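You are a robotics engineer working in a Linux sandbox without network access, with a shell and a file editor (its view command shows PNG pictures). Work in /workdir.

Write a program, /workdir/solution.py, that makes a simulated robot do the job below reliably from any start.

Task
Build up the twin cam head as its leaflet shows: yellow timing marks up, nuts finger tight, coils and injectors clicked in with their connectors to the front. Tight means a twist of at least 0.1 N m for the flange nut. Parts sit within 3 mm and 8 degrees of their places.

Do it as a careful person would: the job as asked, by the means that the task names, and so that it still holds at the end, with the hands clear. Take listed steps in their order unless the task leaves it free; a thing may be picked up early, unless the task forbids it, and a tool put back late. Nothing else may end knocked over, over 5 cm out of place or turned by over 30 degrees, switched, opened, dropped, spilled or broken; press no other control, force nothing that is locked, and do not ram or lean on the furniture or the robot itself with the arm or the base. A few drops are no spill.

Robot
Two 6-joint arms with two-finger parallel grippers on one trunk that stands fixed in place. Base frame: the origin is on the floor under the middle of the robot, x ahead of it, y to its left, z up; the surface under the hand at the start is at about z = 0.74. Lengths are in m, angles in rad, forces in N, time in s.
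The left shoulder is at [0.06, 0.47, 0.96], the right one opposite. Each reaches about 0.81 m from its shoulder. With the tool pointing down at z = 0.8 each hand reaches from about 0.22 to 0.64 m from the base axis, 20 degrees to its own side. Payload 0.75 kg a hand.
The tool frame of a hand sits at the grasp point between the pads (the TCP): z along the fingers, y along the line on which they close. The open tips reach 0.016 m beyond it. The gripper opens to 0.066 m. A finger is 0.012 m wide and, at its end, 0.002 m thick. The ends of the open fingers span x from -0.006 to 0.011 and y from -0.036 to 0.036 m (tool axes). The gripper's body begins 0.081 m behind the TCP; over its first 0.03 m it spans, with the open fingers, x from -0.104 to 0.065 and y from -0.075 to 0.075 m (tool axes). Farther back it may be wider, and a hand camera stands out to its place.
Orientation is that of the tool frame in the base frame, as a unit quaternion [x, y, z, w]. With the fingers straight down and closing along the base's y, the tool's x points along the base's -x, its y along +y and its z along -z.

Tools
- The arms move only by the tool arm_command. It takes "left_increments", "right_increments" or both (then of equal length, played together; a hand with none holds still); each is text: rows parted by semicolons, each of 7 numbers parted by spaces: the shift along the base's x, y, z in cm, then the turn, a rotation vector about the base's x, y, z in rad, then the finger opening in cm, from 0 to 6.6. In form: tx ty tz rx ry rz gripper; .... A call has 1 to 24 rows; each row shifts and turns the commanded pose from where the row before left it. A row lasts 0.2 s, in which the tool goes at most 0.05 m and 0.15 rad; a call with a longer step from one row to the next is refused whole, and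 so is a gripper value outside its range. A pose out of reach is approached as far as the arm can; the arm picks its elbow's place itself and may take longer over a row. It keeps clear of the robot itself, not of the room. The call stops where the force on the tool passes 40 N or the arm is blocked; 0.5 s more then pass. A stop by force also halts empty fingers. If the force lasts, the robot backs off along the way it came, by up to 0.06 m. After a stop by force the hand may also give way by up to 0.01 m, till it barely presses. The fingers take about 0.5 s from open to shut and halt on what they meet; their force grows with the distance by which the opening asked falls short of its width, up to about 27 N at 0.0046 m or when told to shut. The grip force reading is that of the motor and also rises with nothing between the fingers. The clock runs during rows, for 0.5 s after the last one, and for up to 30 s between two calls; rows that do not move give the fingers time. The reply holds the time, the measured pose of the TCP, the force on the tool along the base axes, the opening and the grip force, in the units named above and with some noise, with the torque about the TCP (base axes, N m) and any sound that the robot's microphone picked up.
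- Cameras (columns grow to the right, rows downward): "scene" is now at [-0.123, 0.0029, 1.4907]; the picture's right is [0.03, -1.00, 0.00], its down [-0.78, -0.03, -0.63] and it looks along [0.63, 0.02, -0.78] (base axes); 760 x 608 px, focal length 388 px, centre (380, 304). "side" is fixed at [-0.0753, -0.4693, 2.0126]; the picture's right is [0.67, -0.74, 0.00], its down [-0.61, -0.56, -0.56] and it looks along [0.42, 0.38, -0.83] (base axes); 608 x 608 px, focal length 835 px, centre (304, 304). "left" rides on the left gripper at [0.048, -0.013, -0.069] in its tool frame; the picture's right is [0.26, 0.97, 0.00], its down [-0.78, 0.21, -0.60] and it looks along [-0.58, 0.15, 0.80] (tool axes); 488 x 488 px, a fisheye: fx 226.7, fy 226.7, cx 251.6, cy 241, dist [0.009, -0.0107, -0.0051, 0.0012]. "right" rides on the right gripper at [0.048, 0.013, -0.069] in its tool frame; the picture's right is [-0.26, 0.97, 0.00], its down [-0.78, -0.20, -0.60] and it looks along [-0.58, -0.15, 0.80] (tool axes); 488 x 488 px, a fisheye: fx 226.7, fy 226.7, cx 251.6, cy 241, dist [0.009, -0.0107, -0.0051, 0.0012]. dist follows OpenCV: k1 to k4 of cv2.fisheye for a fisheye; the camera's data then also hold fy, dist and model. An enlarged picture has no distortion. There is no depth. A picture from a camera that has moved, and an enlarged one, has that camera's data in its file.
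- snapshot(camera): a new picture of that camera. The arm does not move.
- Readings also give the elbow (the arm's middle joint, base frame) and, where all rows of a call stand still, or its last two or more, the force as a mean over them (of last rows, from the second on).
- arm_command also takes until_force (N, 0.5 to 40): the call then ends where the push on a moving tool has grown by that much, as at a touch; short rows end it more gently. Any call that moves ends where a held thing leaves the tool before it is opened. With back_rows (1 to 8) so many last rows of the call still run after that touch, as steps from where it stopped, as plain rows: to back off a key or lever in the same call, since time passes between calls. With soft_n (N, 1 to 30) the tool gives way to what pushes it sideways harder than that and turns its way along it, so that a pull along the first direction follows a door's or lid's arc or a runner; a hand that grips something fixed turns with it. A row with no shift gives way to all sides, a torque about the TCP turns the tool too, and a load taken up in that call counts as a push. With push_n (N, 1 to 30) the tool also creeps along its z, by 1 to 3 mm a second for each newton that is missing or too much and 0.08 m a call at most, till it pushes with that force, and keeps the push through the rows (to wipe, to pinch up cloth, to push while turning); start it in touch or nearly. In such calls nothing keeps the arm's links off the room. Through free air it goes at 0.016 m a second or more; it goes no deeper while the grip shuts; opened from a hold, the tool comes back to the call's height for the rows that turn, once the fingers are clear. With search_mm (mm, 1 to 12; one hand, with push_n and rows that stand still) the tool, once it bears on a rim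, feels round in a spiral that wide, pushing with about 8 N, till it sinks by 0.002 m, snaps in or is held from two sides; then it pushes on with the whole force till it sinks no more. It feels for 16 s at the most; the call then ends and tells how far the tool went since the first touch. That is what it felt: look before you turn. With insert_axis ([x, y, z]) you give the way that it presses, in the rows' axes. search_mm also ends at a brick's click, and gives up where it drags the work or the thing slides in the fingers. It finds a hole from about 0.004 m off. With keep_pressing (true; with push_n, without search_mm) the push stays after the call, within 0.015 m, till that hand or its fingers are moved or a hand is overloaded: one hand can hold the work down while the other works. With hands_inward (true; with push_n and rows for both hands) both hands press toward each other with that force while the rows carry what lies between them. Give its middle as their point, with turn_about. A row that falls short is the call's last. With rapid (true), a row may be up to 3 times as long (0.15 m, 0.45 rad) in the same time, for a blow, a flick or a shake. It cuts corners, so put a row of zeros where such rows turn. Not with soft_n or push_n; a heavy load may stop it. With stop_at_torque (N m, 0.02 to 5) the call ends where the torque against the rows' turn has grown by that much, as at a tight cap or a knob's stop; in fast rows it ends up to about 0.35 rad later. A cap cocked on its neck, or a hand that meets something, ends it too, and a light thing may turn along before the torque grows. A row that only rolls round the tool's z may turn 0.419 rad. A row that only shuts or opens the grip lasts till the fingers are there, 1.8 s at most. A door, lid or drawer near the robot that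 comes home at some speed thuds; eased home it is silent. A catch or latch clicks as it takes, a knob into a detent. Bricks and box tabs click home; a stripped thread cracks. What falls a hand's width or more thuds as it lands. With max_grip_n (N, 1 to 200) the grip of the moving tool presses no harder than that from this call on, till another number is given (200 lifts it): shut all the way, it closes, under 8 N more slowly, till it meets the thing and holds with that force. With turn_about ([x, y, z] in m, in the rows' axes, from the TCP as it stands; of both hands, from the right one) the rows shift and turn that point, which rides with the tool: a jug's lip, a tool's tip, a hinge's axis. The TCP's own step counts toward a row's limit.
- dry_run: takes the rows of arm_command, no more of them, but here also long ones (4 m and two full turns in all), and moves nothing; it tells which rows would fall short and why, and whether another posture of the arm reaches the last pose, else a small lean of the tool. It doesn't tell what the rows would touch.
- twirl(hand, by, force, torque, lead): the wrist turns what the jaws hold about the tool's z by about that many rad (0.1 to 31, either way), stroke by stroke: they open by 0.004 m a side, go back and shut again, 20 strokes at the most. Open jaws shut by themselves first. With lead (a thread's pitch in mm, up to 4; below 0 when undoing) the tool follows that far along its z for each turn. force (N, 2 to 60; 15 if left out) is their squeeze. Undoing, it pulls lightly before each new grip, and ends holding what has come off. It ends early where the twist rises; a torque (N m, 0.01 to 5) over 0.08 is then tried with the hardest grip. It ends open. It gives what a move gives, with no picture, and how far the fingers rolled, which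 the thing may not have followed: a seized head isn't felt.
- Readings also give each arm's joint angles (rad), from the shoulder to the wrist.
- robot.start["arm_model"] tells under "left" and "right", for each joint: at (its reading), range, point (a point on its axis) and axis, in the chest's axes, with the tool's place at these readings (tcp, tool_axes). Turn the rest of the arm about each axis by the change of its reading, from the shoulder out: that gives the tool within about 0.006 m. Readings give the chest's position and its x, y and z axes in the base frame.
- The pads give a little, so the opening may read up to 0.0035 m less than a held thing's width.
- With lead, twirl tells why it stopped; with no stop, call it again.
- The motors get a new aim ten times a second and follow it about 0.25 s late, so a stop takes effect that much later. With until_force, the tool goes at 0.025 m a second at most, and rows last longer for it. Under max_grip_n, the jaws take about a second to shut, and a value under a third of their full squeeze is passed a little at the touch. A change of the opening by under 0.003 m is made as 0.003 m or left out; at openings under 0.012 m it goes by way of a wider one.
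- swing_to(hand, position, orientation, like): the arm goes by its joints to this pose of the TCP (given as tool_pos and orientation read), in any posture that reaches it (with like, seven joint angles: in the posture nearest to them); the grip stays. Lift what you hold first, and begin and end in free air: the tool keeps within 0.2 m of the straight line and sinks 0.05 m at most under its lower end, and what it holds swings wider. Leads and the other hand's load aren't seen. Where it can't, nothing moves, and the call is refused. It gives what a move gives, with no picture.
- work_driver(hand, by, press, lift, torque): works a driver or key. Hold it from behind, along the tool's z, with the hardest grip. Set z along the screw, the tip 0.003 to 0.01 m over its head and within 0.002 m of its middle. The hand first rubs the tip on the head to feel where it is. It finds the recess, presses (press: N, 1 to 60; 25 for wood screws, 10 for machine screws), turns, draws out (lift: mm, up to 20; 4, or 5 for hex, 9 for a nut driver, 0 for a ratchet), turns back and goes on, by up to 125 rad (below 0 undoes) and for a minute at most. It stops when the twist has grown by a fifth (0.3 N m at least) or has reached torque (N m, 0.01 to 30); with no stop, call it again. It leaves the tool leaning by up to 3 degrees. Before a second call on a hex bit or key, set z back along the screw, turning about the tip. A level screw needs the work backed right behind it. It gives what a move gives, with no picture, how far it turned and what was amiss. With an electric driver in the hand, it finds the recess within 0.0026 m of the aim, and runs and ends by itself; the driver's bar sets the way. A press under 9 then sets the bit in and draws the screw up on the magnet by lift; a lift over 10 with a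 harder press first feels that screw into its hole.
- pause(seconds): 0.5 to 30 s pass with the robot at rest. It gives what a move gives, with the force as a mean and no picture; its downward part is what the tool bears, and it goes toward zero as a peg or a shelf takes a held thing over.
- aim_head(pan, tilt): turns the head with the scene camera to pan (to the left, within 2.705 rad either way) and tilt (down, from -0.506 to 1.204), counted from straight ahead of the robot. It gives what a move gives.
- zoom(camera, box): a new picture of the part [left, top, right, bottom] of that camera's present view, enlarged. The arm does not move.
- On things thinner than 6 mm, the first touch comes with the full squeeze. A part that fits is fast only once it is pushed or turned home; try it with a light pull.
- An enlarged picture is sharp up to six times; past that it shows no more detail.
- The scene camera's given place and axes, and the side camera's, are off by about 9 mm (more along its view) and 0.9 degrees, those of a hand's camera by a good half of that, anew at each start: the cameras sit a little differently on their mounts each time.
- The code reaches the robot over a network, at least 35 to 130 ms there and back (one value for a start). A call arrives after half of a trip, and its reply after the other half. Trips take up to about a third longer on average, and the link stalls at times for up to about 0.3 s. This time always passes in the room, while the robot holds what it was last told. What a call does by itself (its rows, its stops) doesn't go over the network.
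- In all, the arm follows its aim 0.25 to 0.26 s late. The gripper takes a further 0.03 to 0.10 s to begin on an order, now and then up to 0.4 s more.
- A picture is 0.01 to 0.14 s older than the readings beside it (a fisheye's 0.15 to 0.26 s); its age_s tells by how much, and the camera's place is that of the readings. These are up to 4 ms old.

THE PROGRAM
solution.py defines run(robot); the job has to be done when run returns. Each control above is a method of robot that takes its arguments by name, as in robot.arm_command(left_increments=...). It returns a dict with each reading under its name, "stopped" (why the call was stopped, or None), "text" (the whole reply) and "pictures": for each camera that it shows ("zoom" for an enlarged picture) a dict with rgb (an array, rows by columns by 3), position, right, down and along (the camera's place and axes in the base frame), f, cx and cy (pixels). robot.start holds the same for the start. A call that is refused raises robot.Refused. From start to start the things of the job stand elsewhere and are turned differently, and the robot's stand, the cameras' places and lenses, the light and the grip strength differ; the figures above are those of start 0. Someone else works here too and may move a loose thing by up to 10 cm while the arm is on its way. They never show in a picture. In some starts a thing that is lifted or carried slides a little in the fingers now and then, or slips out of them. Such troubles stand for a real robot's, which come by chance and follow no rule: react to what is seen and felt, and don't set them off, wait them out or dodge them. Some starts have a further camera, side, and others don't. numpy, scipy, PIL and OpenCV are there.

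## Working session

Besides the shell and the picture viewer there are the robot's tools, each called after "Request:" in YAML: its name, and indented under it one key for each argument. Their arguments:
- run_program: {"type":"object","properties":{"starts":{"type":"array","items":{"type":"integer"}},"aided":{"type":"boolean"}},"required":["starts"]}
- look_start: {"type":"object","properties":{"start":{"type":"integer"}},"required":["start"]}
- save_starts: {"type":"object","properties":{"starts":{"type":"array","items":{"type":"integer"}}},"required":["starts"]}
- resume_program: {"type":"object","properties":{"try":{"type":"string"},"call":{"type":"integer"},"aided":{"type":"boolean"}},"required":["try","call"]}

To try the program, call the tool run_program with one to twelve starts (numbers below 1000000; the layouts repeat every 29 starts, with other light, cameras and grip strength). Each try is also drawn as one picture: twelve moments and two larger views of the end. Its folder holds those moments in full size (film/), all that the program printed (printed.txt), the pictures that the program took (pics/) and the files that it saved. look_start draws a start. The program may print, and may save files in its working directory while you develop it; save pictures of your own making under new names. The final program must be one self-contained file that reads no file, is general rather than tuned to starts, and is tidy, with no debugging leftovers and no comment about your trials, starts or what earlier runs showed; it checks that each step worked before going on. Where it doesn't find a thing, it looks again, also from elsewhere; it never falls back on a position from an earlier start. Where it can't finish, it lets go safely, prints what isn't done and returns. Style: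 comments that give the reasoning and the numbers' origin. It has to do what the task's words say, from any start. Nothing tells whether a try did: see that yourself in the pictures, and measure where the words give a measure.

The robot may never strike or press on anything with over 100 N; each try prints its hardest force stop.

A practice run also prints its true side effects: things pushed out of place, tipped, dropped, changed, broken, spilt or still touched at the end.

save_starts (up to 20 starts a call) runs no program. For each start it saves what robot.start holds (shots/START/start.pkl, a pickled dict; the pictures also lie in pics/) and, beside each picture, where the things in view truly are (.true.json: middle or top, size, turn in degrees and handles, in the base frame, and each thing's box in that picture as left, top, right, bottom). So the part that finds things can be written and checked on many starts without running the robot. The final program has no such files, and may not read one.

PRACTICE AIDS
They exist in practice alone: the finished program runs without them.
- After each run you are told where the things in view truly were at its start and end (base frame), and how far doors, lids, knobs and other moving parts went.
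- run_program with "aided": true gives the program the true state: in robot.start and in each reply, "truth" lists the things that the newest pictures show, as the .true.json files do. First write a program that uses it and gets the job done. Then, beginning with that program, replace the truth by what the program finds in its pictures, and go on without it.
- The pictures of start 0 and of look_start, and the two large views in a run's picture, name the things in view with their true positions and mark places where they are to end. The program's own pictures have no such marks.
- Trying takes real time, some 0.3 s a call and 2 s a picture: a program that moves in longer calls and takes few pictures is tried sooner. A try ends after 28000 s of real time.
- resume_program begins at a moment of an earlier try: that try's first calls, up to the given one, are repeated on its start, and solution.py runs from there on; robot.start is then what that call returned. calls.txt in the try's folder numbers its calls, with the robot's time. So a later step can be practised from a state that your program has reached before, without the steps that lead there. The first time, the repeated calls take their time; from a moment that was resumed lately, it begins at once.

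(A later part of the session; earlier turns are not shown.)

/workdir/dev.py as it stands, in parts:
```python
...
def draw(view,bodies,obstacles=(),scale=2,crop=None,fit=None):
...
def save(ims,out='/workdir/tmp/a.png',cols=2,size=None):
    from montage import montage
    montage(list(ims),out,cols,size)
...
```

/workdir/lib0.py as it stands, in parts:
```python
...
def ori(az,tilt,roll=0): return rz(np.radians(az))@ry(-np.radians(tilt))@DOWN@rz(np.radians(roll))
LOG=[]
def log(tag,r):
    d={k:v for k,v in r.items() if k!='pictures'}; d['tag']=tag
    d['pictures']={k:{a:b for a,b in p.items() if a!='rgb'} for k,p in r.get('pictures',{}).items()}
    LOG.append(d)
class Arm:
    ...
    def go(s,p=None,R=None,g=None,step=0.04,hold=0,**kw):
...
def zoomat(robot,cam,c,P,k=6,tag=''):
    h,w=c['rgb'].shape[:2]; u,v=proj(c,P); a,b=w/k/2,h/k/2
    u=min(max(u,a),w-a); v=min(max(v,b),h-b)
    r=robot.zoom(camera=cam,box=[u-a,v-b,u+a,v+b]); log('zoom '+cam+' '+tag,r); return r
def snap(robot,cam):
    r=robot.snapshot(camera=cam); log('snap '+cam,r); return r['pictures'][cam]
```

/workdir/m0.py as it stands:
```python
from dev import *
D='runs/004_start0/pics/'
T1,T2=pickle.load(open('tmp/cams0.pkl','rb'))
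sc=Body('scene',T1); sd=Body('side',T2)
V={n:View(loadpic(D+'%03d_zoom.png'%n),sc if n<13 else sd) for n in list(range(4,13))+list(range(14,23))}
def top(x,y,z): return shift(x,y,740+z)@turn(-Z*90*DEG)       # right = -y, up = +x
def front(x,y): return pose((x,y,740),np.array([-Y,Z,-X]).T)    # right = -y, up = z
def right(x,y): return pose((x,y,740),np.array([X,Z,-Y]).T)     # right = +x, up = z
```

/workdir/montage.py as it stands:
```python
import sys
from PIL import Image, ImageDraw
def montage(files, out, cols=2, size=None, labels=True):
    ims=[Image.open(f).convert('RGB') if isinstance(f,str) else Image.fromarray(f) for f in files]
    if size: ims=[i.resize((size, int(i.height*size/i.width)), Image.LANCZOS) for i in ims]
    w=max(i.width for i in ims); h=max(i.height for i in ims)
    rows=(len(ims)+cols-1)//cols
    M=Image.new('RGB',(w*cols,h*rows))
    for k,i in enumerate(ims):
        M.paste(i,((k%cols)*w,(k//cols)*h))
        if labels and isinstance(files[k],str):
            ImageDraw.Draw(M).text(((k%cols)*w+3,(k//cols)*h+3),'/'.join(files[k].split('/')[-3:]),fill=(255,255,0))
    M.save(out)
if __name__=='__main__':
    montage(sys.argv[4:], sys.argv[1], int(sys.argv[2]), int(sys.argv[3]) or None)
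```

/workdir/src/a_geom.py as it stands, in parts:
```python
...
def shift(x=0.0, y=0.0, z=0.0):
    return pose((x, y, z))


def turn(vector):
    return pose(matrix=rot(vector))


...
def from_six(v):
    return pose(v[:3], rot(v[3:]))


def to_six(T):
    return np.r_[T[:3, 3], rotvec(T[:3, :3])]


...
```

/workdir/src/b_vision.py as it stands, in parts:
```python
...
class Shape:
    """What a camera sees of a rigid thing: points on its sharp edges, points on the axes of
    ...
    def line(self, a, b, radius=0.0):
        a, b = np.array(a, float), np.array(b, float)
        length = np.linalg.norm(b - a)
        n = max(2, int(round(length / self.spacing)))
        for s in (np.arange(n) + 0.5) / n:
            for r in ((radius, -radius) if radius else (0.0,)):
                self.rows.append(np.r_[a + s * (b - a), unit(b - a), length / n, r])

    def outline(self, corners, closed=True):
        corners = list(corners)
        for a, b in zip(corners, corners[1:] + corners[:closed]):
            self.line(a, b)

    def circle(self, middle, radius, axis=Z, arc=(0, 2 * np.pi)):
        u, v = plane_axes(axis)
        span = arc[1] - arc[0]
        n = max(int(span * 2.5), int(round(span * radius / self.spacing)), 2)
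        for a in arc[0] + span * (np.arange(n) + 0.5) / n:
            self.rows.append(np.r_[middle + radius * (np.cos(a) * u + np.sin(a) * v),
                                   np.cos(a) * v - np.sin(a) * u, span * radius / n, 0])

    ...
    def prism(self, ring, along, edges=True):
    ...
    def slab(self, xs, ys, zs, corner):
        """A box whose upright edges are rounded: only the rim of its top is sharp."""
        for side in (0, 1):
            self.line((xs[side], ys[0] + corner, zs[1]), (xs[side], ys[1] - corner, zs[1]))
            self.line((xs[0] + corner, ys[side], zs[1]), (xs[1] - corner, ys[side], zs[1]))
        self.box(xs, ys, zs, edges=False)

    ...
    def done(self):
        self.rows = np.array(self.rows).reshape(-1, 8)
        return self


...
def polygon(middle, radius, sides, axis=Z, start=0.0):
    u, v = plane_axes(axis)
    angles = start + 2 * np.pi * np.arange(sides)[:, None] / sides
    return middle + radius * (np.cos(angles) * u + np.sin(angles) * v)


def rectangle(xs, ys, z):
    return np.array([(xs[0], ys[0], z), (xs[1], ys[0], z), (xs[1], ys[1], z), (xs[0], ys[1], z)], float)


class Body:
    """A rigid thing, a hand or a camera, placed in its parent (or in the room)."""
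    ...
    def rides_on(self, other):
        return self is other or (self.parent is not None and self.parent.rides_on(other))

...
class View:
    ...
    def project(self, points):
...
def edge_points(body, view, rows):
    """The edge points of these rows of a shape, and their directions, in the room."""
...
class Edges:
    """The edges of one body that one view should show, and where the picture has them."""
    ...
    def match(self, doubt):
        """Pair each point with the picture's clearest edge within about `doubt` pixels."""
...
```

View /workdir/tmp/a.png

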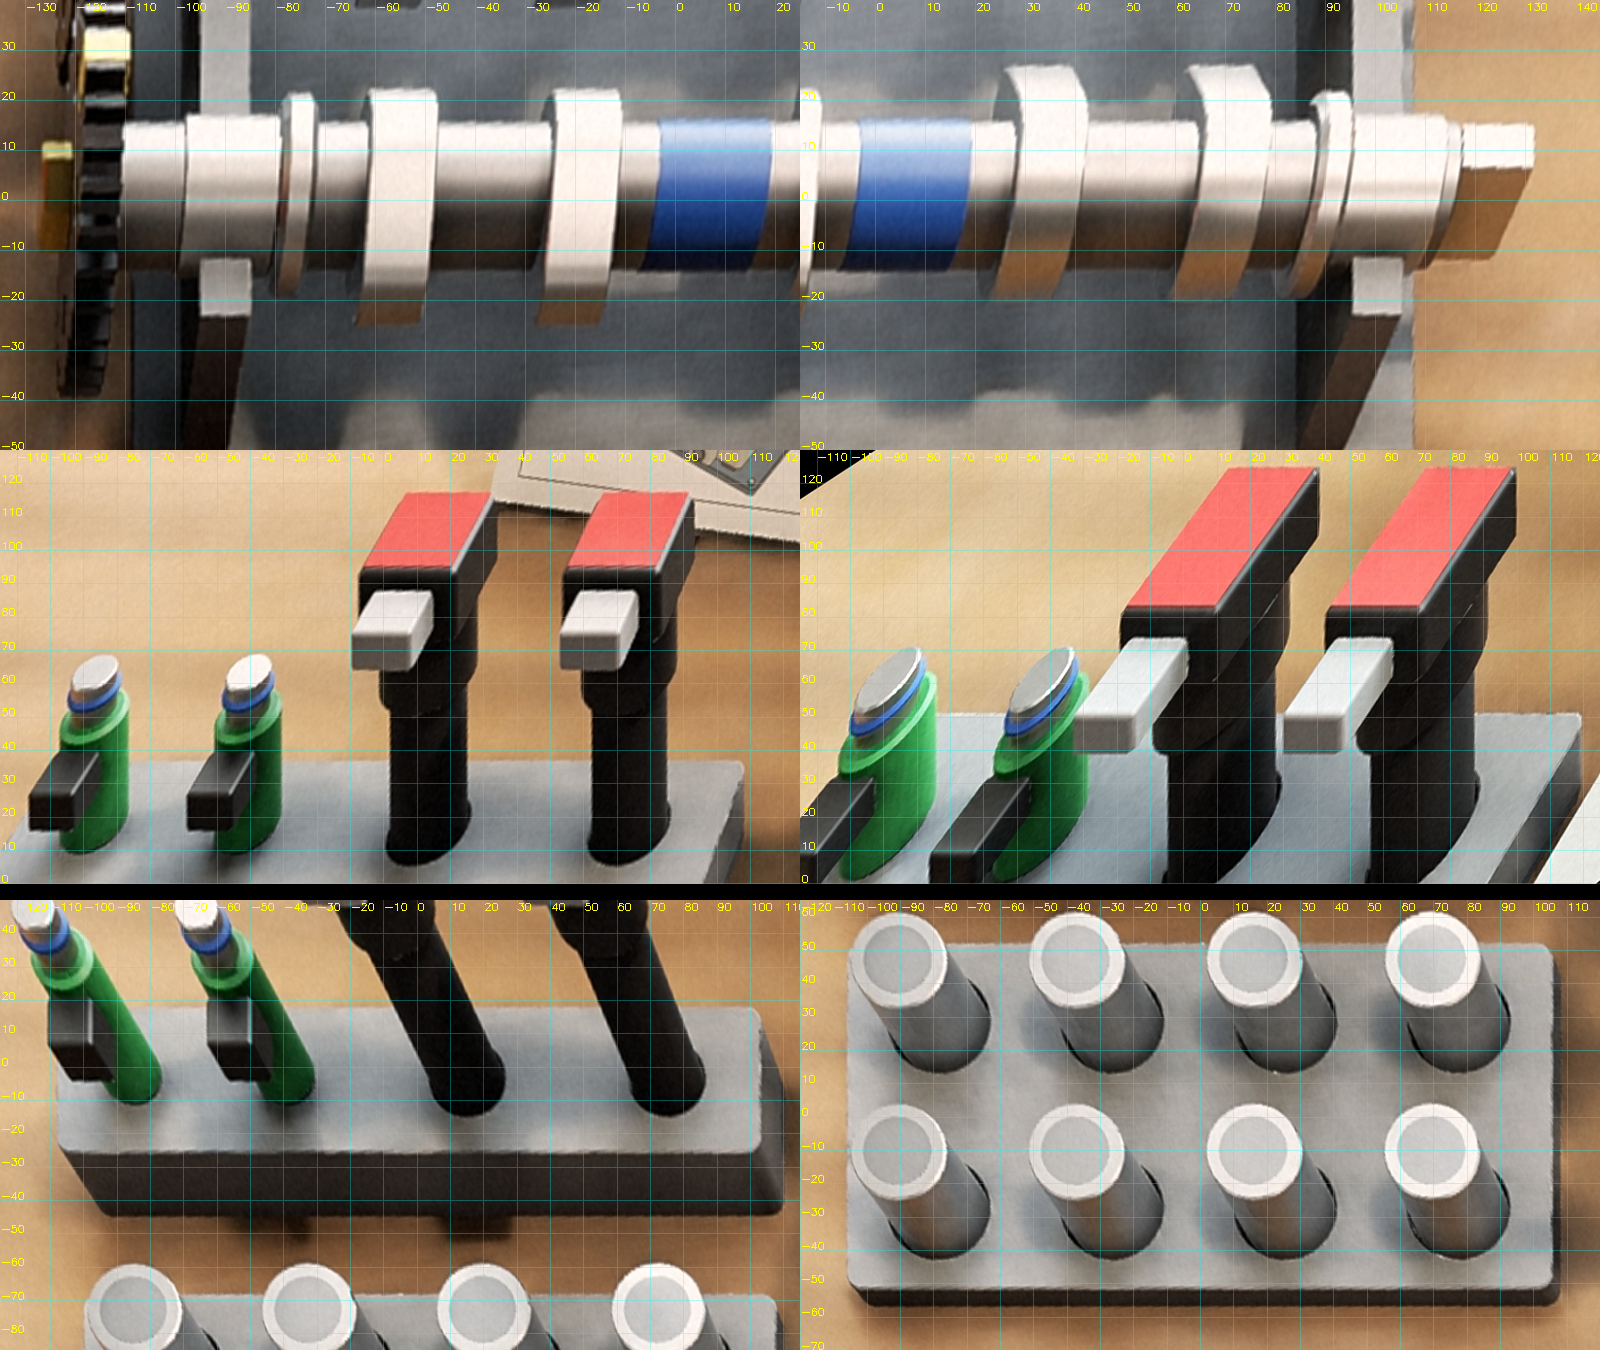

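```bash
cd /workdir; cat > pm.py <<'EOF'
from dev import *
class P(dict):
    def __call__(s,name,v): return s.setdefault(name,float(v))
p=P()
if os.path.exists('/workdir/tmp/params.json'): p.update(json.load(open('/workdir/tmp/params.json')))
A=np.array
def head():
    s=Shape(4); deck=p('deck',84.5)
    s.slab((-p('hx',85),p('hx',85)),(-p('hy',107),p('hy',107)),(8,deck),9)
    px,py,pz=p('platex',95),p('platey',143),p('platez',8)
    s.slab((-px,px),(-py,py),(0,pz),9)
    for a,b in itertools.product((-1,1),(-1,1)):
        for y in (p('by1',26),p('by2',62)):
            s.circle(A((a*p('bx',45),b*y,deck)),p('bore_r',15))
        st=A((a*p('stx',70),b*p('sty',95),0))
        s.rod(st+Z*p('wall',109),st+Z*p('stud_top',137),p('stud_r',3.7),rims=(False,False))
        s.circle(st+Z*p('stud_tip',138),p('stud_tip_r',3))
        s.circle(A((a*p('boltx',83),b*p('bolty',133),p('boltz',11))),p('bolt_r',5.2))
    for b in (-1,1):
        c=A((0,b*p('tube_y',44),0))
        s.rod(c+Z*deck,c+Z*p('tube_z',105),p('tube_r',15),rims=(False,True)); s.circle(c+Z*p('tube_z',105),p('tube_in',11))
        ys=sorted((b*p('wy1',86),b*p('wy2',104)))
        for xs in ((-p('wx',80),-p('sad2',57.5)),(-p('sad1',32.5),p('sad1',32.5)),(p('sad2',57.5),p('wx',80))):
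            s.box(xs,ys,(deck,p('wall',109)),edges=False); s.outline(rectangle(xs,ys,p('wall',109)))
        s.box((-80,80),ys,(deck,98),edges=False)
        for y in ys: s.line((-p('wx',80),y,deck),(-p('wx',80),y,p('wall',109)))
        w=p('boss_w',21); yb=b*p('boss_y',44)
        s.slab((p('boss_x0',-114),-80),(yb-w,yb+w),(24,p('boss_z',65)),7)
        s.circle(A((p('inj_x',-100.5),yb,p('boss_z',65))),p('inj_r',8.3))
        s.circle(A((p('port_x',-117),yb,p('port_z',37))),p('port_r',9),X)
    s.outline(rectangle((p('l1a',-81),p('l1b',-65)),(-p('l1y',38),p('l1y',38)),deck))
    s.outline(rectangle((p('l2a',66),p('l2b',80)),(-p('l2y',38),p('l2y',38)),deck))
    ys=(p('ry0',-117),p('ry1',-111)); zs=(p('rz0',58),p('rz1',112)); rx=p('rx',65)
    s.box((-rx,rx),ys,(zs[0],97),edges=False)
    for xs in ((-rx,-p('slot2',51.5)),(-p('slot1',38.5),p('slot1',38.5)),(p('slot2',51.5),rx)):
        s.box(xs,ys,(97,zs[1]),edges=False); s.outline(rectangle(xs,ys,zs[1]))
    s.outline([(-rx,ys[0],zs[1]),(-rx,ys[0],zs[0]),(rx,ys[0],zs[0]),(rx,ys[0],zs[1])],closed=False)
    s.outline([(-rx,ys[1],zs[1]),(-rx,ys[1],zs[0]),(-rx,ys[0],zs[0])],closed=False)
    return s.done()
def tappet():
    s=Shape(2.5); h=p('tap_h',24); r=p('tap_r',13.4)
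    s.rod((0,0,1),(0,0,h-.7),r,rims=(False,False)); s.circle(Z*h,p('tap_rim',13)); s.circle(Z*h,p('shim_r',9.8)); return s.done()
def tray():
    s=Shape(5); s.slab((-p('trx',52),p('trx',52)),(-p('try',104),p('try',104)),(0,p('trz',7)),5); return s.done()
def rack():
    s=Shape(5); s.slab((-p('rkx',22),p('rkx',22)),(p('rky0',-105),p('rky1',105)),(0,p('rkz',20)),5); return s.done()
def bridge():
    s=Shape(4); L,w,h=p('brl',80),p('brw',9),p('brh',18)
    s.box((-L,L),(-w,w),(0,h),edges=False); s.outline(rectangle((-L,L),(-w,w),h))
    for a in (-1,1):
        s.circle(A((a*p('brx',70),0,h)),p('brr',4.3))
        for b in (-1,1): s.line((a*L,b*w,0),(a*L,b*w,h))
    return s.done()
def nut():
    s=Shape(1.8); h=p('nh',13); ring=polygon(Z*p('nf',2),p('nr',7.2),6,start=30*DEG)
    s.prism(ring,Z*(h-p('nf',2)),edges=False); s.outline(polygon(Z*h,p('nr',7.2),6,start=30*DEG))
    for q in ring: s.line(q,q+Z*(h-p('nf',2)))
    s.circle(Z*h,p('nhole',4.3)); s.rod(Z*0,Z*p('nfz',1.5),p('nfr',8.5),rims=(False,True),sides=False); return s.done()
def camshaft():
    s=Shape(3)
    def rod(a,b,r,rims=(True,True),x=0,sides=True): s.rod((x,a,0),(x,b,0),r,rims,sides)
    r=p('shaft_r',10); w=p('lobe_w',7)
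    rod(-p('band',11),p('band',11),r+.1)
    for b in (-1,1):
        l1,l2=p('lobe1',26),p('lobe2',62)
        for a0,a1 in ((11.5,l1-w),(l1+w,l2-w),(l2+w,79)): rod(b*a0,b*a1,r,(False,False))
        rod(b*p('col0',80.5),b*p('col1',84),p('col_r',14))
        rod(b*p('j0',86),b*p('j1',105),p('j_r',10.7),(False,True))
        for l in (l1,l2):
            lr=p('lobe_r',13); nx=-b*p('nose_x',9); nr=p('nose_r',9)
            s.prism(polygon(A((0,b*l-w,0)),lr,10,Y),Y*2*w,edges=False); s.prism(polygon(A((nx,b*l-w,0)),nr,10,Y),Y*2*w,edges=False)
            for y in (b*l-w,b*l+w):
                al=np.arcsin((lr-nr)/abs(nx)); ang=np.linspace(-np.pi/2-al,np.pi/2+al,7); an2=np.linspace(np.pi/2+al,3*np.pi/2-al,5)
                pts=[(b*lr*np.cos(t),y,lr*np.sin(t)) for t in ang]+[(nx+b*nr*np.cos(t),y,nr*np.sin(t)) for t in an2]
                s.outline(pts)
    rod(105,p('spr0',118),r,(False,False))
    rod(p('spr0',118),p('spr1',126),p('spr_r',26),(False,False),sides=False)
    s.box((-p('tang_x',4),p('tang_x',4)),(p('tang0',-121),p('tang1',-107)),(-p('tang_z',9),p('tang_z',9)))
    s.outline(rectangle((-p('mark_x',2.5),p('mark_x',2.5)),(p('mark0',117.5),p('mark1',126.5)),p('mark_z',28.5)))
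    return s.done()
def camrack():
    s=Shape(5); s.box((-p('crx',56),p('crx',56)),(-p('cry',103),p('cry',103)),(0,p('crz',3)))
    for b in (-1,1):
        ys=sorted((b*p('cwy0',90),b*p('cwy1',100)))
        for xs in ((-p('cwx',54),-p('cs2',43)),(-p('cs1',21),p('cs1',21)),(p('cs2',43),p('cwx',54))):
            s.box(xs,ys,(3,p('cwz',33)),edges=False); s.outline(rectangle(xs,ys,p('cwz',33)))
        for y in ys: s.line((-p('cwx',54),y,3),(-p('cwx',54),y,p('cwz',33)))
    return s.done()
def injector():   # origin on top
    s=Shape(2); s.rod(Z*p('i_cap',-3),Z*0,p('i_capr',6),(False,True))
    s.rod(Z*p('i_o0',-6),Z*p('i_o1',-4),p('i_or',7),(False,False),sides=False)
    s.rod(Z*-46,Z*p('i_body',-11),p('i_r',8.5),(False,True))
    s.box((p('i_cx',-21),-8),(-p('i_cy',7),p('i_cy',7)),(p('i_cz0',-28),p('i_cz1',-16)))
    return s.done()
def coil():
    s=Shape(3); s.box((p('c_x0',-14),p('c_x1',14)),(-p('c_y',14),p('c_y',14)),(p('c_z0',-20),-.5),edges=False)
    s.outline(rectangle((p('c_lx0',-12),p('c_lx1',12)),(-p('c_ly',13),p('c_ly',13)),0))
    s.box((p('c_cx',-26),-14),(-p('c_cy',8.5),p('c_cy',8.5)),(p('c_cz0',-17),p('c_cz1',-6)))
    s.rod(Z*p('c_nz',-45),Z*-20,p('c_nr',12.5),(True,False)); s.rod(Z*-90,Z*p('c_nz',-45),p('c_r',10),(False,False))
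    return s.done()
def fit_dims(views,bodies,free,names=None,doubts=(4,3,2,1.5,1,1),sig=3.,obstacles=()):
    """bodies carry .make; alternates between matching and one joint Gauss-Newton step on poses and dimensions"""
    makes=list(dict.fromkeys(b.make for b in bodies))
    def rebuild():
        sh={m:m() for m in makes}
        for b in bodies: b.shape=sh[b.make]
        return sh
    rebuild(); names=names or list(p); p0=A([p[n] for n in names]); ties={b:b.T.copy() for b in free}; fb=list(free)
    for doubt in doubts:
        sh=rebuild(); dsh={}
        for n in names:
            for m in makes:
                for eps in (0.01,-0.01):
                    p[n]+=eps; s2=m(); p[n]-=eps
                    if s2.rows.shape==sh[m].rows.shape: break
                if s2.rows.shape==sh[m].rows.shape and not np.array_equal(s2.rows,sh[m].rows): dsh[n,m]=(s2.rows,eps)
        N=6*len(fb)+len(names)
        tie=np.r_[1/np.concatenate([np.maximum(free[b],1e-6) for b in fb])**2,np.full(len(names),1/sig**2)]
        H=np.diag(tie); g=tie*np.r_[np.concatenate([to_six(inv(b.T)@ties[b]) for b in fb]),p0-A([p[n] for n in names])]
        for v in views:
            for b in bodies:
                e=Edges(v,b,list(bodies)+list(obstacles))
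                if not len(e.rows): continue
                e.match(doubt); pts=e.points
                slope=np.stack([np.sum((v.project(pts+0.05*a)-e.pixels)*e.across,1)/0.05 for a in np.eye(3)],1)
                w=e.share*e.strength/(1+(e.offset/(0.6*doubt))**2)
                J=np.zeros((len(pts),N))
                for k,c in enumerate(fb):
                    sg=int(b.rides_on(c))-int(v.camera.rides_on(c))
                    if sg:
                        T=c.world; J[:,6*k:6*k+3]=sg*slope@T[:3,:3]; J[:,6*k+3:6*k+6]=sg*np.cross(pts-T[:3,3],slope)@T[:3,:3]
                for k,n in enumerate(names):
                    if (n,b.make) in dsh:
                        rows,eps=dsh[n,b.make]; J[:,6*len(fb)+k]=np.sum((edge_points(b,v,rows[e.index])[0]-pts)*slope,1)/eps
                H+=J.T@(J*w[:,None]); g+=J.T@(w*e.offset)
        C=np.linalg.inv(H); d=C@g
        for k,c in enumerate(fb): c.T=c.T@from_six(d[6*k:6*k+6])
        for k,n in enumerate(names): p[n]+=d[6*len(fb)+k]
    rebuild()
    return {n:(p[n],np.sqrt(C[6*len(fb)+k,6*len(fb)+k])) for k,n in enumerate(names)}
def mk(name,T,make,parent=None):
    b=Body(name,T,make(),parent); b.make=make; return b
def world0():
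    W=dict(head=mk('head',shift(595,125,740),head),tray=mk('tray',shift(553,403,740),tray),rack=mk('rack',shift(657,403,740),rack),camrack=mk('camrack',shift(651,-187,740),camrack))
    for i,(x,y) in enumerate((x,y) for x in (525,581) for y in (325,377,429,481)): W['tap%d'%i]=mk('t',shift(x,y,743),tappet)
    W['br0']=mk('b',shift(460,-64,740)@turn(Z*82*DEG),bridge); W['br1']=mk('b',shift(545,-100,740)@turn(Z*92*DEG),bridge)
    for i,(x,y,a) in enumerate([(435,-249,-79),(452,-297,-50),(500,-233,-56),(385,-308,-127)]): W['nut%d'%i]=mk('n',shift(x,y,740)@turn(Z*a*DEG),nut)
    W['blue']=mk('blue',shift(619,-187,773.5),camshaft); W['red']=mk('red',shift(683,-187,773.5),camshaft)
    for i,y in enumerate((485,439)): W['inj%d'%i]=mk('inj',shift(657,y,807),injector)
    for i,y in enumerate((385,325)): W['coil%d'%i]=mk('coil',shift(657,y,849),coil)
    return W
EOF
cat > m3.py <<'EOF'
from pm import *
from m0 import V,sc,sd,D
W=world0(); B=list(W.values())
for n,q,r in [('inj',(229,62),(0,0))]: pass
free={sc:[10,10,10,.02,.02,.02],sd:[10,10,10,.02,.02,.02]}
for k,b in W.items():
    if k[:3] in('nut','br0','br1'): free[b]=[.3,.3,0,0,0,.05]
    elif k[:3]=='tap': free[b]=[.1,.1,0,0,0,0]
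    elif k[:3] in('inj','coi'): free[b]=[3,3,3,0,0,0]
    elif k in('blue','red'): free[b]=[.3,1,.3,0,0.02,0]
    else: free[b]=[3,3,0,0,0,0]
r=fit_dims(list(V.values()),B,free,doubts=(7,6,5,4,3,2,2,1.5,1,1))
print(' '.join('%s=%.2f(%.2f)'%(n,*v) for n,v in r.items()))
for k,b in W.items(): print(k,to_six(b.T)[:3],end='; ')
json.dump(p,open('tmp/params.json','w')); pickle.dump((sc.T,sd.T),open('tmp/cams0.pkl','wb')); pickle.dump({k:b.T for k,b in W.items()},open('tmp/world0.pkl','wb'))
save([draw(V[n],B,scale=1.3) for n in (5,6,9,17)],cols=2)
EOF
time python3 m3.py
```

```text
deck=83.48(0.15) hx=84.67(0.04) hy=107.66(0.04) platex=94.88(0.05) platey=144.58(0.04) platez=6.60(0.16) by1=26.01(0.04) by2=62.09(0.04) bx=44.90(0.03) bore_r=14.94(0.02) stx=70.01(0.05) sty=94.97(0.03) wall=109.69(0.15) stud_top=137.00(3.00) stud_r=4.06(0.03) stud_tip=136.99(0.16) stud_tip_r=3.07(0.03) boltx=83.97(0.07) bolty=134.13(0.07) boltz=11.36(0.16) bolt_r=4.92(0.04) tube_y=43.99(0.03) tube_z=103.86(0.15) tube_r=13.69(0.04) tube_in=10.80(0.03) wy1=86.14(0.03) wy2=103.94(0.03) wx=79.98(0.06) sad2=57.62(0.09) sad1=32.42(0.07) boss_w=21.85(0.04) boss_y=44.00(0.03) boss_x0=-112.63(0.10) boss_z=62.83(0.18) inj_x=-100.49(0.09) inj_r=7.13(0.04) port_x=-115.35(0.11) port_z=34.98(0.22) port_r=8.95(0.05) l1a=-81.01(0.05) l1b=-64.99(0.05) l1y=37.92(0.07) l2a=65.02(0.07) l2b=80.94(0.08) l2y=37.88(0.09) ry0=-118.01(0.04) ry1=-110.84(0.04) rz0=59.74(0.19) rz1=113.95(0.16) rx=66.14(0.08) slot2=51.31(0.14) slot1=38.62(0.13) trx=51.91(0.04) try=105.87(0.05) trz=6.01(0.25) rkx=21.88(0.04) rky0=-105.83(1.73) rky1=105.85(1.74) rkz=18.87(0.25) crx=55.44(0.15) cry=99.52(0.07) crz=2.95(0.08) cwy0=90.01(0.05) cwy1=100.03(0.05) cwx=56.06(0.10) cs2=44.65(0.11) cs1=19.38(0.14) cwz=33.52(0.18) tap_h=23.28(0.18) tap_r=13.94(0.03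) tap_rim=13.84(0.02) shim_r=9.95(0.02) brl=80.00(0.05) brw=8.95(0.02) brh=17.41(0.15) brx=69.99(0.05) brr=4.27(0.03) nh=12.62(0.17) nf=2.00(3.00) nr=7.12(0.03) nhole=4.31(0.03) nfz=1.28(0.19) nfr=8.31(0.03) shaft_r=10.40(0.02) lobe_w=6.32(0.02) band=11.03(0.03) lobe1=25.97(0.02) lobe2=61.97(0.03) col0=79.92(0.04) col1=84.08(0.04) col_r=14.53(0.04) j0=86.00(3.00) j1=104.56(0.05) j_r=11.31(0.04) lobe_r=15.32(0.06) nose_x=16.05(0.47) nose_r=6.68(0.35) spr0=118.00(3.00) spr1=126.00(3.00) spr_r=26.00(3.00) tang_x=4.11(0.08) tang0=-121.89(0.06) tang1=-107.96(0.08) tang_z=9.91(0.12) mark_x=2.96(0.11) mark0=117.65(0.13) mark1=126.33(0.13) mark_z=29.28(0.20) i_cap=-3.00(3.00) i_capr=6.00(0.06) i_o0=-6.00(3.00) i_o1=-4.00(3.00) i_or=7.00(3.00) i_body=-10.40(0.13) i_r=8.73(0.04) i_cx=-21.02(0.08) i_cy=6.47(0.04) i_cz0=-26.87(0.14) i_cz1=-16.25(0.10) c_x0=-14.00(3.00) c_x1=14.00(3.00) c_y=14.00(3.00) c_z0=-20.00(3.00) c_lx0=-12.93(0.10) c_lx1=13.05(0.11) c_ly=13.08(0.05) c_cx=-29.04(0.07) c_cy=8.56(0.04) c_cz0=-16.09(0.12) c_cz1=-5.53(0.10) c_nz=-43.52(0.17) c_nr=13.35(0.04) c_r=10.47(0.03)
head [595.23 124.99 740.  ]; tray [553.02 403.   740.  ]; rack [657.14 403.03 740.  ]; camrack [ 650.97 -184.97  740.  ]; tap0 [525.03 325.01 743.  ]; tap1 [525.   376.97 743.  ]; tap2 [525.01 428.98 743.  ]; tap3 [525.01 481.03 743.  ]; tap4 [581.01 324.99 743.  ]; tap5 [581.   377.02 743.  ]; tap6 [581.01 428.98 743.  ]; tap7 [580.99 481.02 743.  ]; br0 [460.18 -63.79 740.  ]; br1 [ 544.95 -100.22  740.  ]; nut0 [ 435.   -249.12  740.  ]; nut1 [ 452.19 -297.51  740.  ]; nut2 [ 499.53 -232.8   740.  ]; nut3 [ 384.72 -307.78  740.  ]; blue [ 619.04 -185.07  773.09]; red [ 682.92 -185.07  773.1 ]; inj0 [656.87 484.9  806.  ]; inj1 [656.77 438.83 806.19]; coil0 [657.02 385.07 848.88]; coil1 [656.99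 325.04 848.9 ]; 
real	1m25.112s
user	1m30.868s
sys	0m0.250s
```

View /workdir/tmp/a.png

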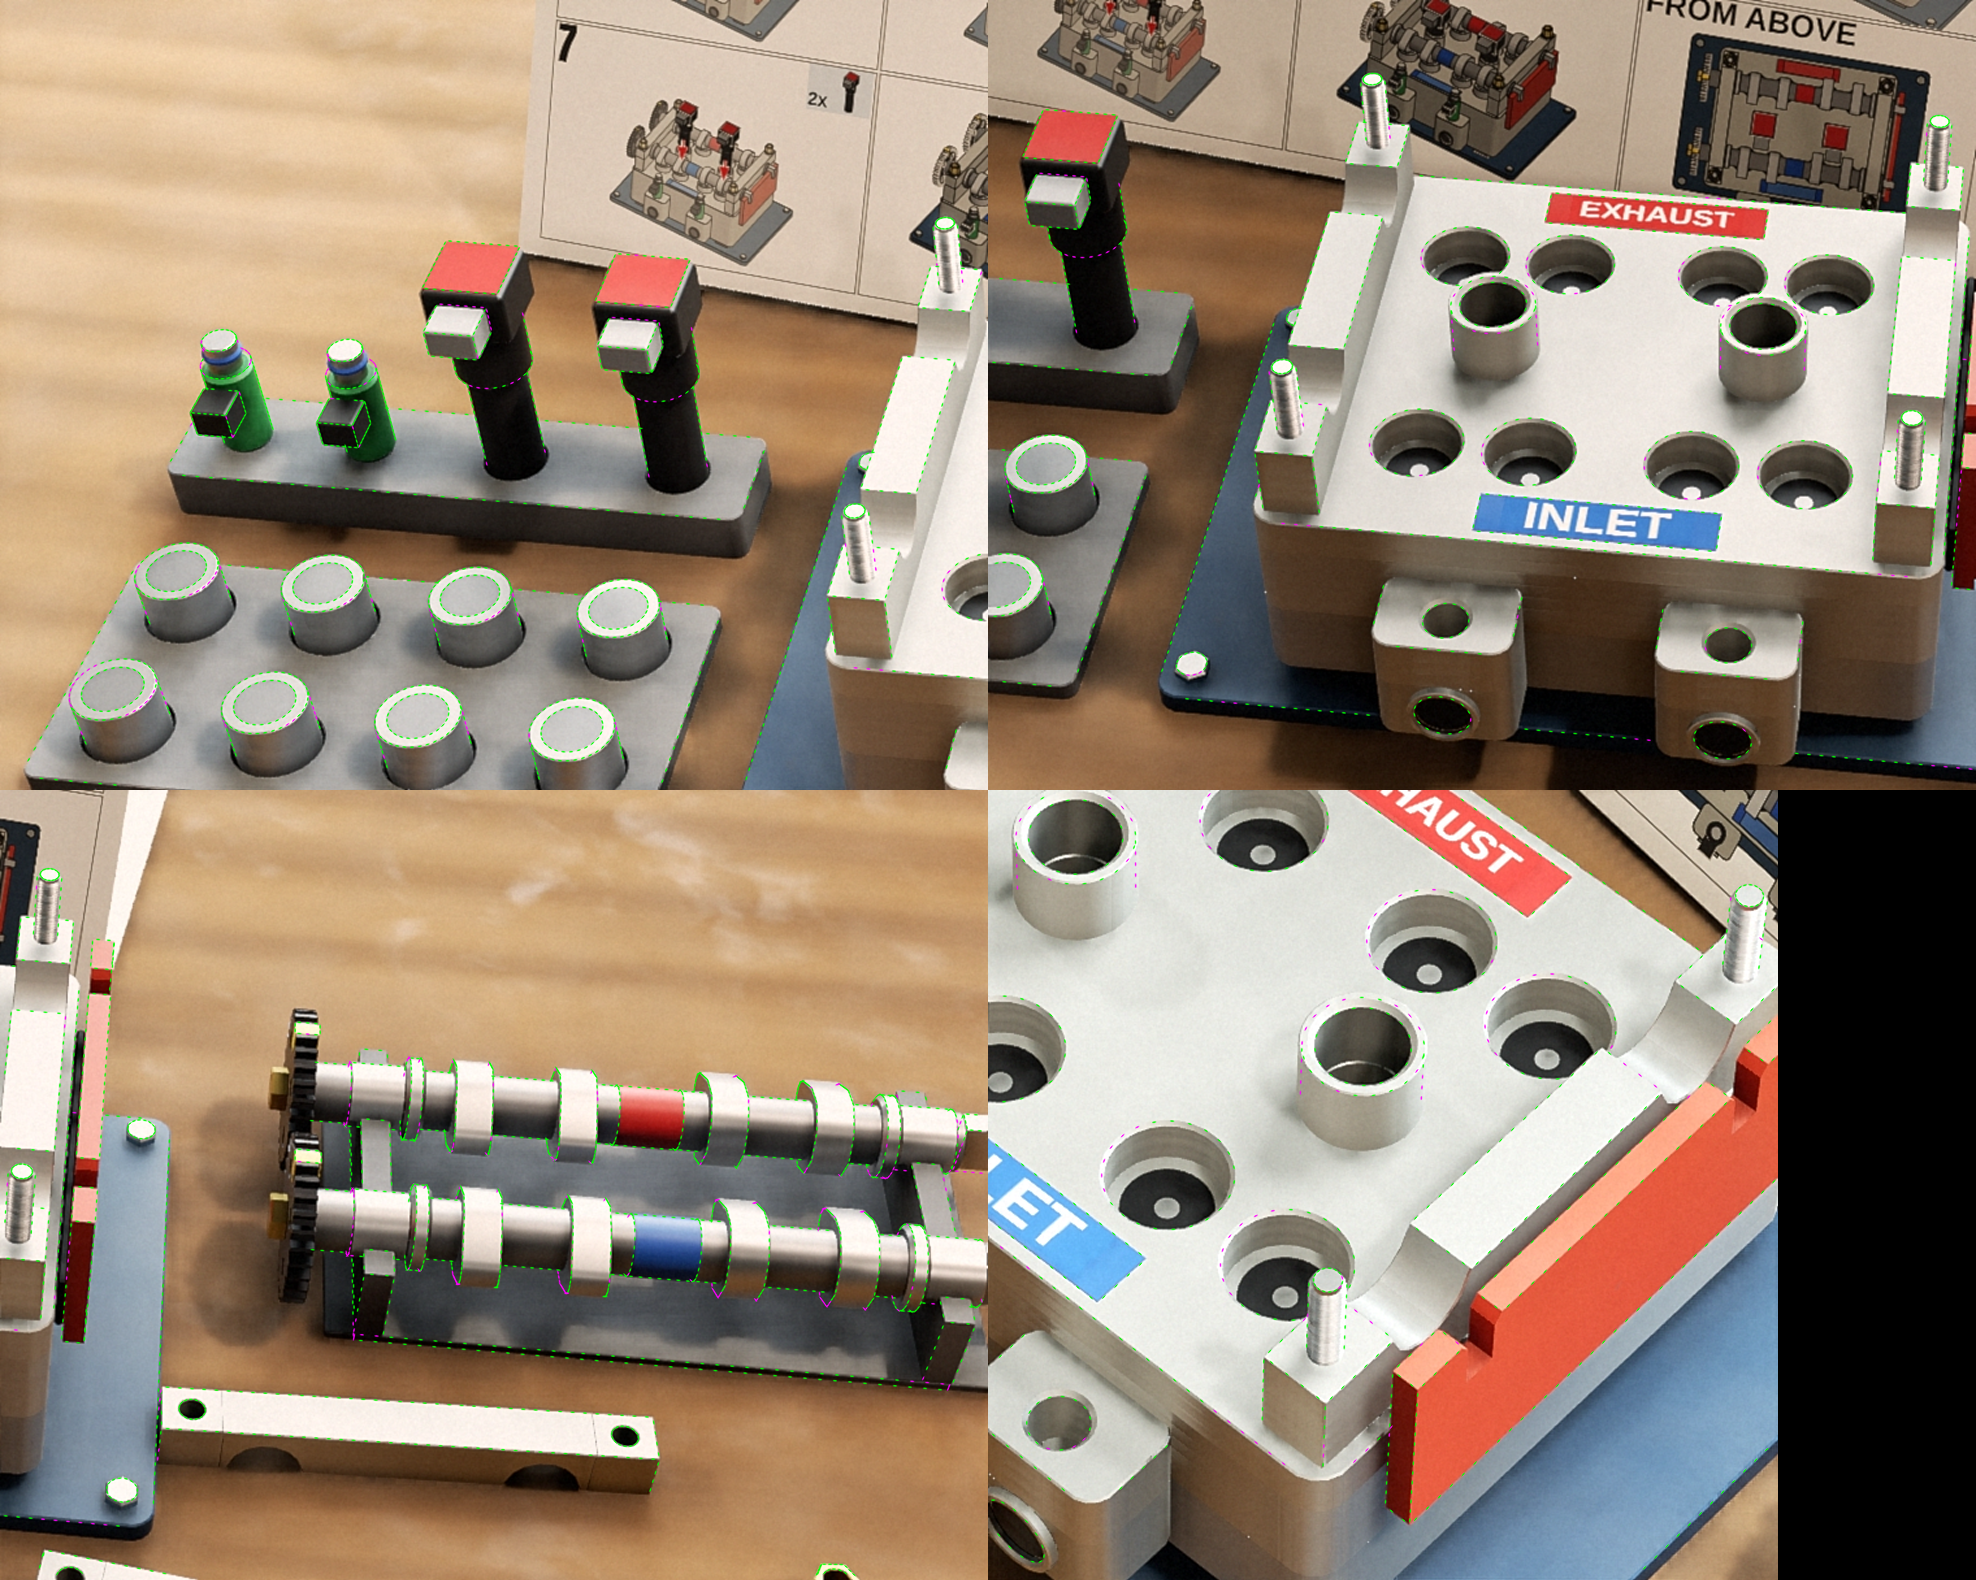

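```bash
cd /workdir
cat lib0.py - > solution.py <<'EOF'
def run(robot):
    L=Arm(robot,'left'); Rr=Arm(robot,'right'); log('start',robot.start)
    robot.aim_head(pan=0.12,tilt=0.75)
    Rr.go([0.36,-0.35,0.92],ori(20,0))
    for g in (6.6,4.0,2.0):
        Rr.go(g=g,hold=4); c=snap(robot,'right'); r=robot.zoom(camera='right',box=[130,130,370,370]); log('zoom right',r)
    Rr.go([0.25,-0.5,1.05],g=6.6)
    L.go([0.33,0.3,0.92],ori(-20,0))
    for g in (6.6,4.0,2.0):
        L.go(g=g,hold=4); c=snap(robot,'left'); r=robot.zoom(camera='left',box=[130,130,370,370]); log('zoom left',r)
    L.go([0.45,0.25,0.95],ori(-20,20),g=6.6)
    c=snap(robot,'scene'); zoomat(robot,'scene',c,[0.59,0.12,0.82],k=5)
    rng=np.random.default_rng(1)
    for i in range(26):
        P=np.array([rng.uniform(0.48,0.64),rng.uniform(0.05,0.42),rng.uniform(0.925,0.95)])
        az=np.degrees(np.arctan2(P[1]-0.47,P[0]-0.06)); d=np.hypot(P[1]-0.47,P[0]-0.06)
        tilt=rng.uniform(max(5,np.degrees(np.arcsin(max(0,d-0.54)/0.2))),55)
        R=ori(az+rng.uniform(-22,22),tilt)
        L.go(P,R,hold=2); snap(robot,'left')
        if i<3:
            for d in ([3,0,0],[3,0,0],[-6,0,0],[-6,0,0],[0,6,0],[0,-6,0],[0,-6,0],[0,0,8]):
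                L.go(L.p+np.array(d)*0.001,hold=2); snap(robot,'left')
    L.go([0.3,0.5,1.05],ori(0,0))
    Rr.go([0.45,-0.2,0.95],ori(20,20))
    for i in range(16):
        P=np.array([rng.uniform(0.42,0.62),rng.uniform(-0.25,0.0),rng.uniform(0.9,0.93)])
        if P[1]>-0.1: P[2]=0.94
        az=np.degrees(np.arctan2(P[1]+0.47,P[0]-0.06)); d=np.hypot(P[1]+0.47,P[0]-0.06)
        tilt=rng.uniform(max(0,np.degrees(np.arcsin(max(0,d-0.55)/0.2))),max(45,np.degrees(np.arcsin(max(0,d-0.55)/0.2))))
        Rr.go(P,ori(az+rng.uniform(-15,15),tilt),hold=2); snap(robot,'right')
    pickle.dump(LOG,open('log.pkl','wb'))
EOF
```

```text
(no output)
```

Request:
run_program:
  starts: [0,1,2]

```text
start 0: the program ran to its end; ended at 147 s after 159 calls; force stops 0; side effects: none; picture: runs/005_start0/film.png
truly, at the start (base frame, m): bucket tappet middle [0.525, 0.325, 0.755], turned -90.0 degrees; bucket tappet middle [0.525, 0.377, 0.755], turned -90.0 degrees; bucket tappet middle [0.525, 0.429, 0.755], turned -90.0 degrees; bucket tappet middle [0.525, 0.481, 0.755], turned -90.0 degrees; bucket tappet middle [0.581, 0.325, 0.755], turned -90.0 degrees; bucket tappet middle [0.581, 0.377, 0.755], turned -90.0 degrees; bucket tappet middle [0.581, 0.429, 0.755], turned -90.0 degrees; bucket tappet middle [0.581, 0.481, 0.755], turned -90.0 degrees; blue banded camshaft middle [0.619, -0.18, 0.773], turned -90.0 degrees; red banded camshaft middle [0.683, -0.18, 0.773], turned -90.0 degrees; bearing bridge middle [0.46, -0.064, 0.749], turned -8.0 degrees; bearing bridge middle [0.545, -0.1, 0.749], turned 2.0 degrees; flange nut middle [0.435, -0.249, 0.746], turned -79.0 degrees; flange nut middle [0.452, -0.297, 0.746], turned -50.0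 degrees; flange nut middle [0.5, -0.233, 0.746], turned -56.0 degrees; flange nut middle [0.385, -0.308, 0.746], turned -127.0 degrees
truly, at the end (base frame, m): bucket tappet middle [0.525, 0.325, 0.755], turned -90.0 degrees; bucket tappet middle [0.525, 0.377, 0.755], turned -90.0 degrees; bucket tappet middle [0.525, 0.429, 0.755], turned -90.0 degrees; bucket tappet middle [0.525, 0.481, 0.755], turned -90.0 degrees; bucket tappet middle [0.581, 0.325, 0.755], turned -90.0 degrees; bucket tappet middle [0.581, 0.377, 0.755], turned -90.0 degrees; bucket tappet middle [0.581, 0.429, 0.755], turned -90.0 degrees; bucket tappet middle [0.581, 0.481, 0.755], turned -90.0 degrees; blue banded camshaft middle [0.619, -0.18, 0.773], turned -90.0 degrees; red banded camshaft middle [0.683, -0.18, 0.773], turned -90.0 degrees; bearing bridge middle [0.46, -0.064, 0.749], turned -8.0 degrees; bearing bridge middle [0.545, -0.1, 0.749], turned 2.0 degrees; flange nut middle [0.435, -0.249, 0.746], turned -79.0 degrees; flange nut middle [0.452, -0.297, 0.746], turned -50.0 degrees; flange nut middle [0.5, -0.233, 0.746], turned -56.0 degrees; flange nut middle [0.385, -0.308, 0.746], turned -127.0 degrees

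start 1: the program ran to its end; ended at 140 s after 159 calls; force stops 0; side effects: none; picture: runs/005_start1/film.png
truly, at the start (base frame, m): bucket tappet middle [0.525, 0.325, 0.755], turned -90.0 degrees; bucket tappet middle [0.525, 0.377, 0.755], turned -90.0 degrees; bucket tappet middle [0.525, 0.429, 0.755], turned -90.0 degrees; bucket tappet middle [0.525, 0.481, 0.755], turned -90.0 degrees; bucket tappet middle [0.581, 0.325, 0.755], turned -90.0 degrees; bucket tappet middle [0.581, 0.377, 0.755], turned -90.0 degrees; bucket tappet middle [0.581, 0.429, 0.755], turned -90.0 degrees; bucket tappet middle [0.581, 0.481, 0.755], turned -90.0 degrees; blue banded camshaft middle [0.619, -0.18, 0.773], turned -90.0 degrees; red banded camshaft middle [0.683, -0.18, 0.773], turned -90.0 degrees; bearing bridge middle [0.557, -0.137, 0.749], turned 0.0 degrees; bearing bridge middle [0.431, -0.155, 0.749], turned -35.0 degrees; flange nut middle [0.543, -0.244, 0.746], turned -82.0 degrees; flange nut middle [0.621, -0.342, 0.746], turned -93.0 degrees; flange nut middle [0.541, -0.296, 0.746], turned -99.0 degrees; flange nut middle [0.37, -0.285, 0.746], turned -67.0 degrees
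truly, at the end (base frame, m): bucket tappet middle [0.525, 0.325, 0.755], turned -90.0 degrees; bucket tappet middle [0.525, 0.377, 0.755], turned -90.0 degrees; bucket tappet middle [0.525, 0.429, 0.755], turned -90.0 degrees; bucket tappet middle [0.525, 0.481, 0.755], turned -90.0 degrees; bucket tappet middle [0.581, 0.325, 0.755], turned -90.0 degrees; bucket tappet middle [0.581, 0.377, 0.755], turned -90.0 degrees; bucket tappet middle [0.581, 0.429, 0.755], turned -90.0 degrees; bucket tappet middle [0.581, 0.481, 0.755], turned -90.0 degrees; blue banded camshaft middle [0.619, -0.18, 0.773], turned -90.0 degrees; red banded camshaft middle [0.683, -0.18, 0.773], turned -90.0 degrees; bearing bridge middle [0.557, -0.137, 0.749], turned 0.0 degrees; bearing bridge middle [0.431, -0.155, 0.749], turned -35.0 degrees; flange nut middle [0.543, -0.244, 0.746], turned -82.0 degrees; flange nut middle [0.621, -0.342, 0.746], turned -93.0 degrees; flange nut middle [0.541, -0.296, 0.746], turned -99.0 degrees; flange nut middle [0.37, -0.285, 0.746], turned -67.0 degrees

start 2: the program ran to its end; ended at 144 s after 159 calls; force stops 0; side effects: none; picture: runs/005_start2/film.png
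truly, at the start (base frame, m): bucket tappet middle [0.525, 0.325, 0.755], turned -90.0 degrees; bucket tappet middle [0.525, 0.377, 0.755], turned -90.0 degrees; bucket tappet middle [0.525, 0.429, 0.755], turned -90.0 degrees; bucket tappet middle [0.525, 0.481, 0.755], turned -90.0 degrees; bucket tappet middle [0.581, 0.325, 0.755], turned -90.0 degrees; bucket tappet middle [0.581, 0.377, 0.755], turned -90.0 degrees; bucket tappet middle [0.581, 0.429, 0.755], turned -90.0 degrees; bucket tappet middle [0.581, 0.481, 0.755], turned -90.0 degrees; blue banded camshaft middle [0.619, -0.18, 0.773], turned -90.0 degrees; red banded camshaft middle [0.683, -0.18, 0.773], turned -90.0 degrees; bearing bridge middle [0.434, -0.126, 0.749], turned 26.0 degrees; bearing bridge middle [0.553, -0.13, 0.749], turned 7.0 degrees; flange nut middle [0.509, -0.202, 0.746], turned -104.0 degrees; flange nut middle [0.456, -0.238, 0.746], turned -116.0 degrees; flange nut middle [0.411, -0.247, 0.746], turned -116.0 degrees; flange nut middle [0.391, -0.3, 0.746], turned -60.0 degrees
truly, at the end (base frame, m): bucket tappet middle [0.525, 0.325, 0.755], turned -90.0 degrees; bucket tappet middle [0.525, 0.377, 0.755], turned -90.0 degrees; bucket tappet middle [0.525, 0.429, 0.755], turned -90.0 degrees; bucket tappet middle [0.525, 0.481, 0.755], turned -90.0 degrees; bucket tappet middle [0.581, 0.325, 0.755], turned -90.0 degrees; bucket tappet middle [0.581, 0.377, 0.755], turned -90.0 degrees; bucket tappet middle [0.581, 0.429, 0.755], turned -90.0 degrees; bucket tappet middle [0.581, 0.481, 0.755], turned -90.0 degrees; blue banded camshaft middle [0.619, -0.18, 0.773], turned -90.0 degrees; red banded camshaft middle [0.683, -0.18, 0.773], turned -90.0 degrees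; bearing bridge middle [0.434, -0.126, 0.749], turned 26.0 degrees; bearing bridge middle [0.553, -0.13, 0.749], turned 7.0 degrees; flange nut middle [0.509, -0.202, 0.746], turned -104.0 degrees; flange nut middle [0.456, -0.238, 0.746], turned -116.0 degrees; flange nut middle [0.411, -0.247, 0.746], turned -116.0 degrees; flange nut middle [0.391, -0.3, 0.746], turned -60.0 degrees
```

```bash
cd /workdir; ls runs; cd $(ls -d runs/*start0 | tail -1)/pics; ls *zoom.png; python3 /workdir/montage.py /workdir/tmp/a.png 3 640 $(ls *zoom.png | sed -n 4,6p)
```

```text
001_start0
003_start0
004_start0
005_start0
005_start1
005_start2
005_zoom.png
009_zoom.png
012_zoom.png
018_zoom.png
022_zoom.png
025_zoom.png
029_zoom.png
```

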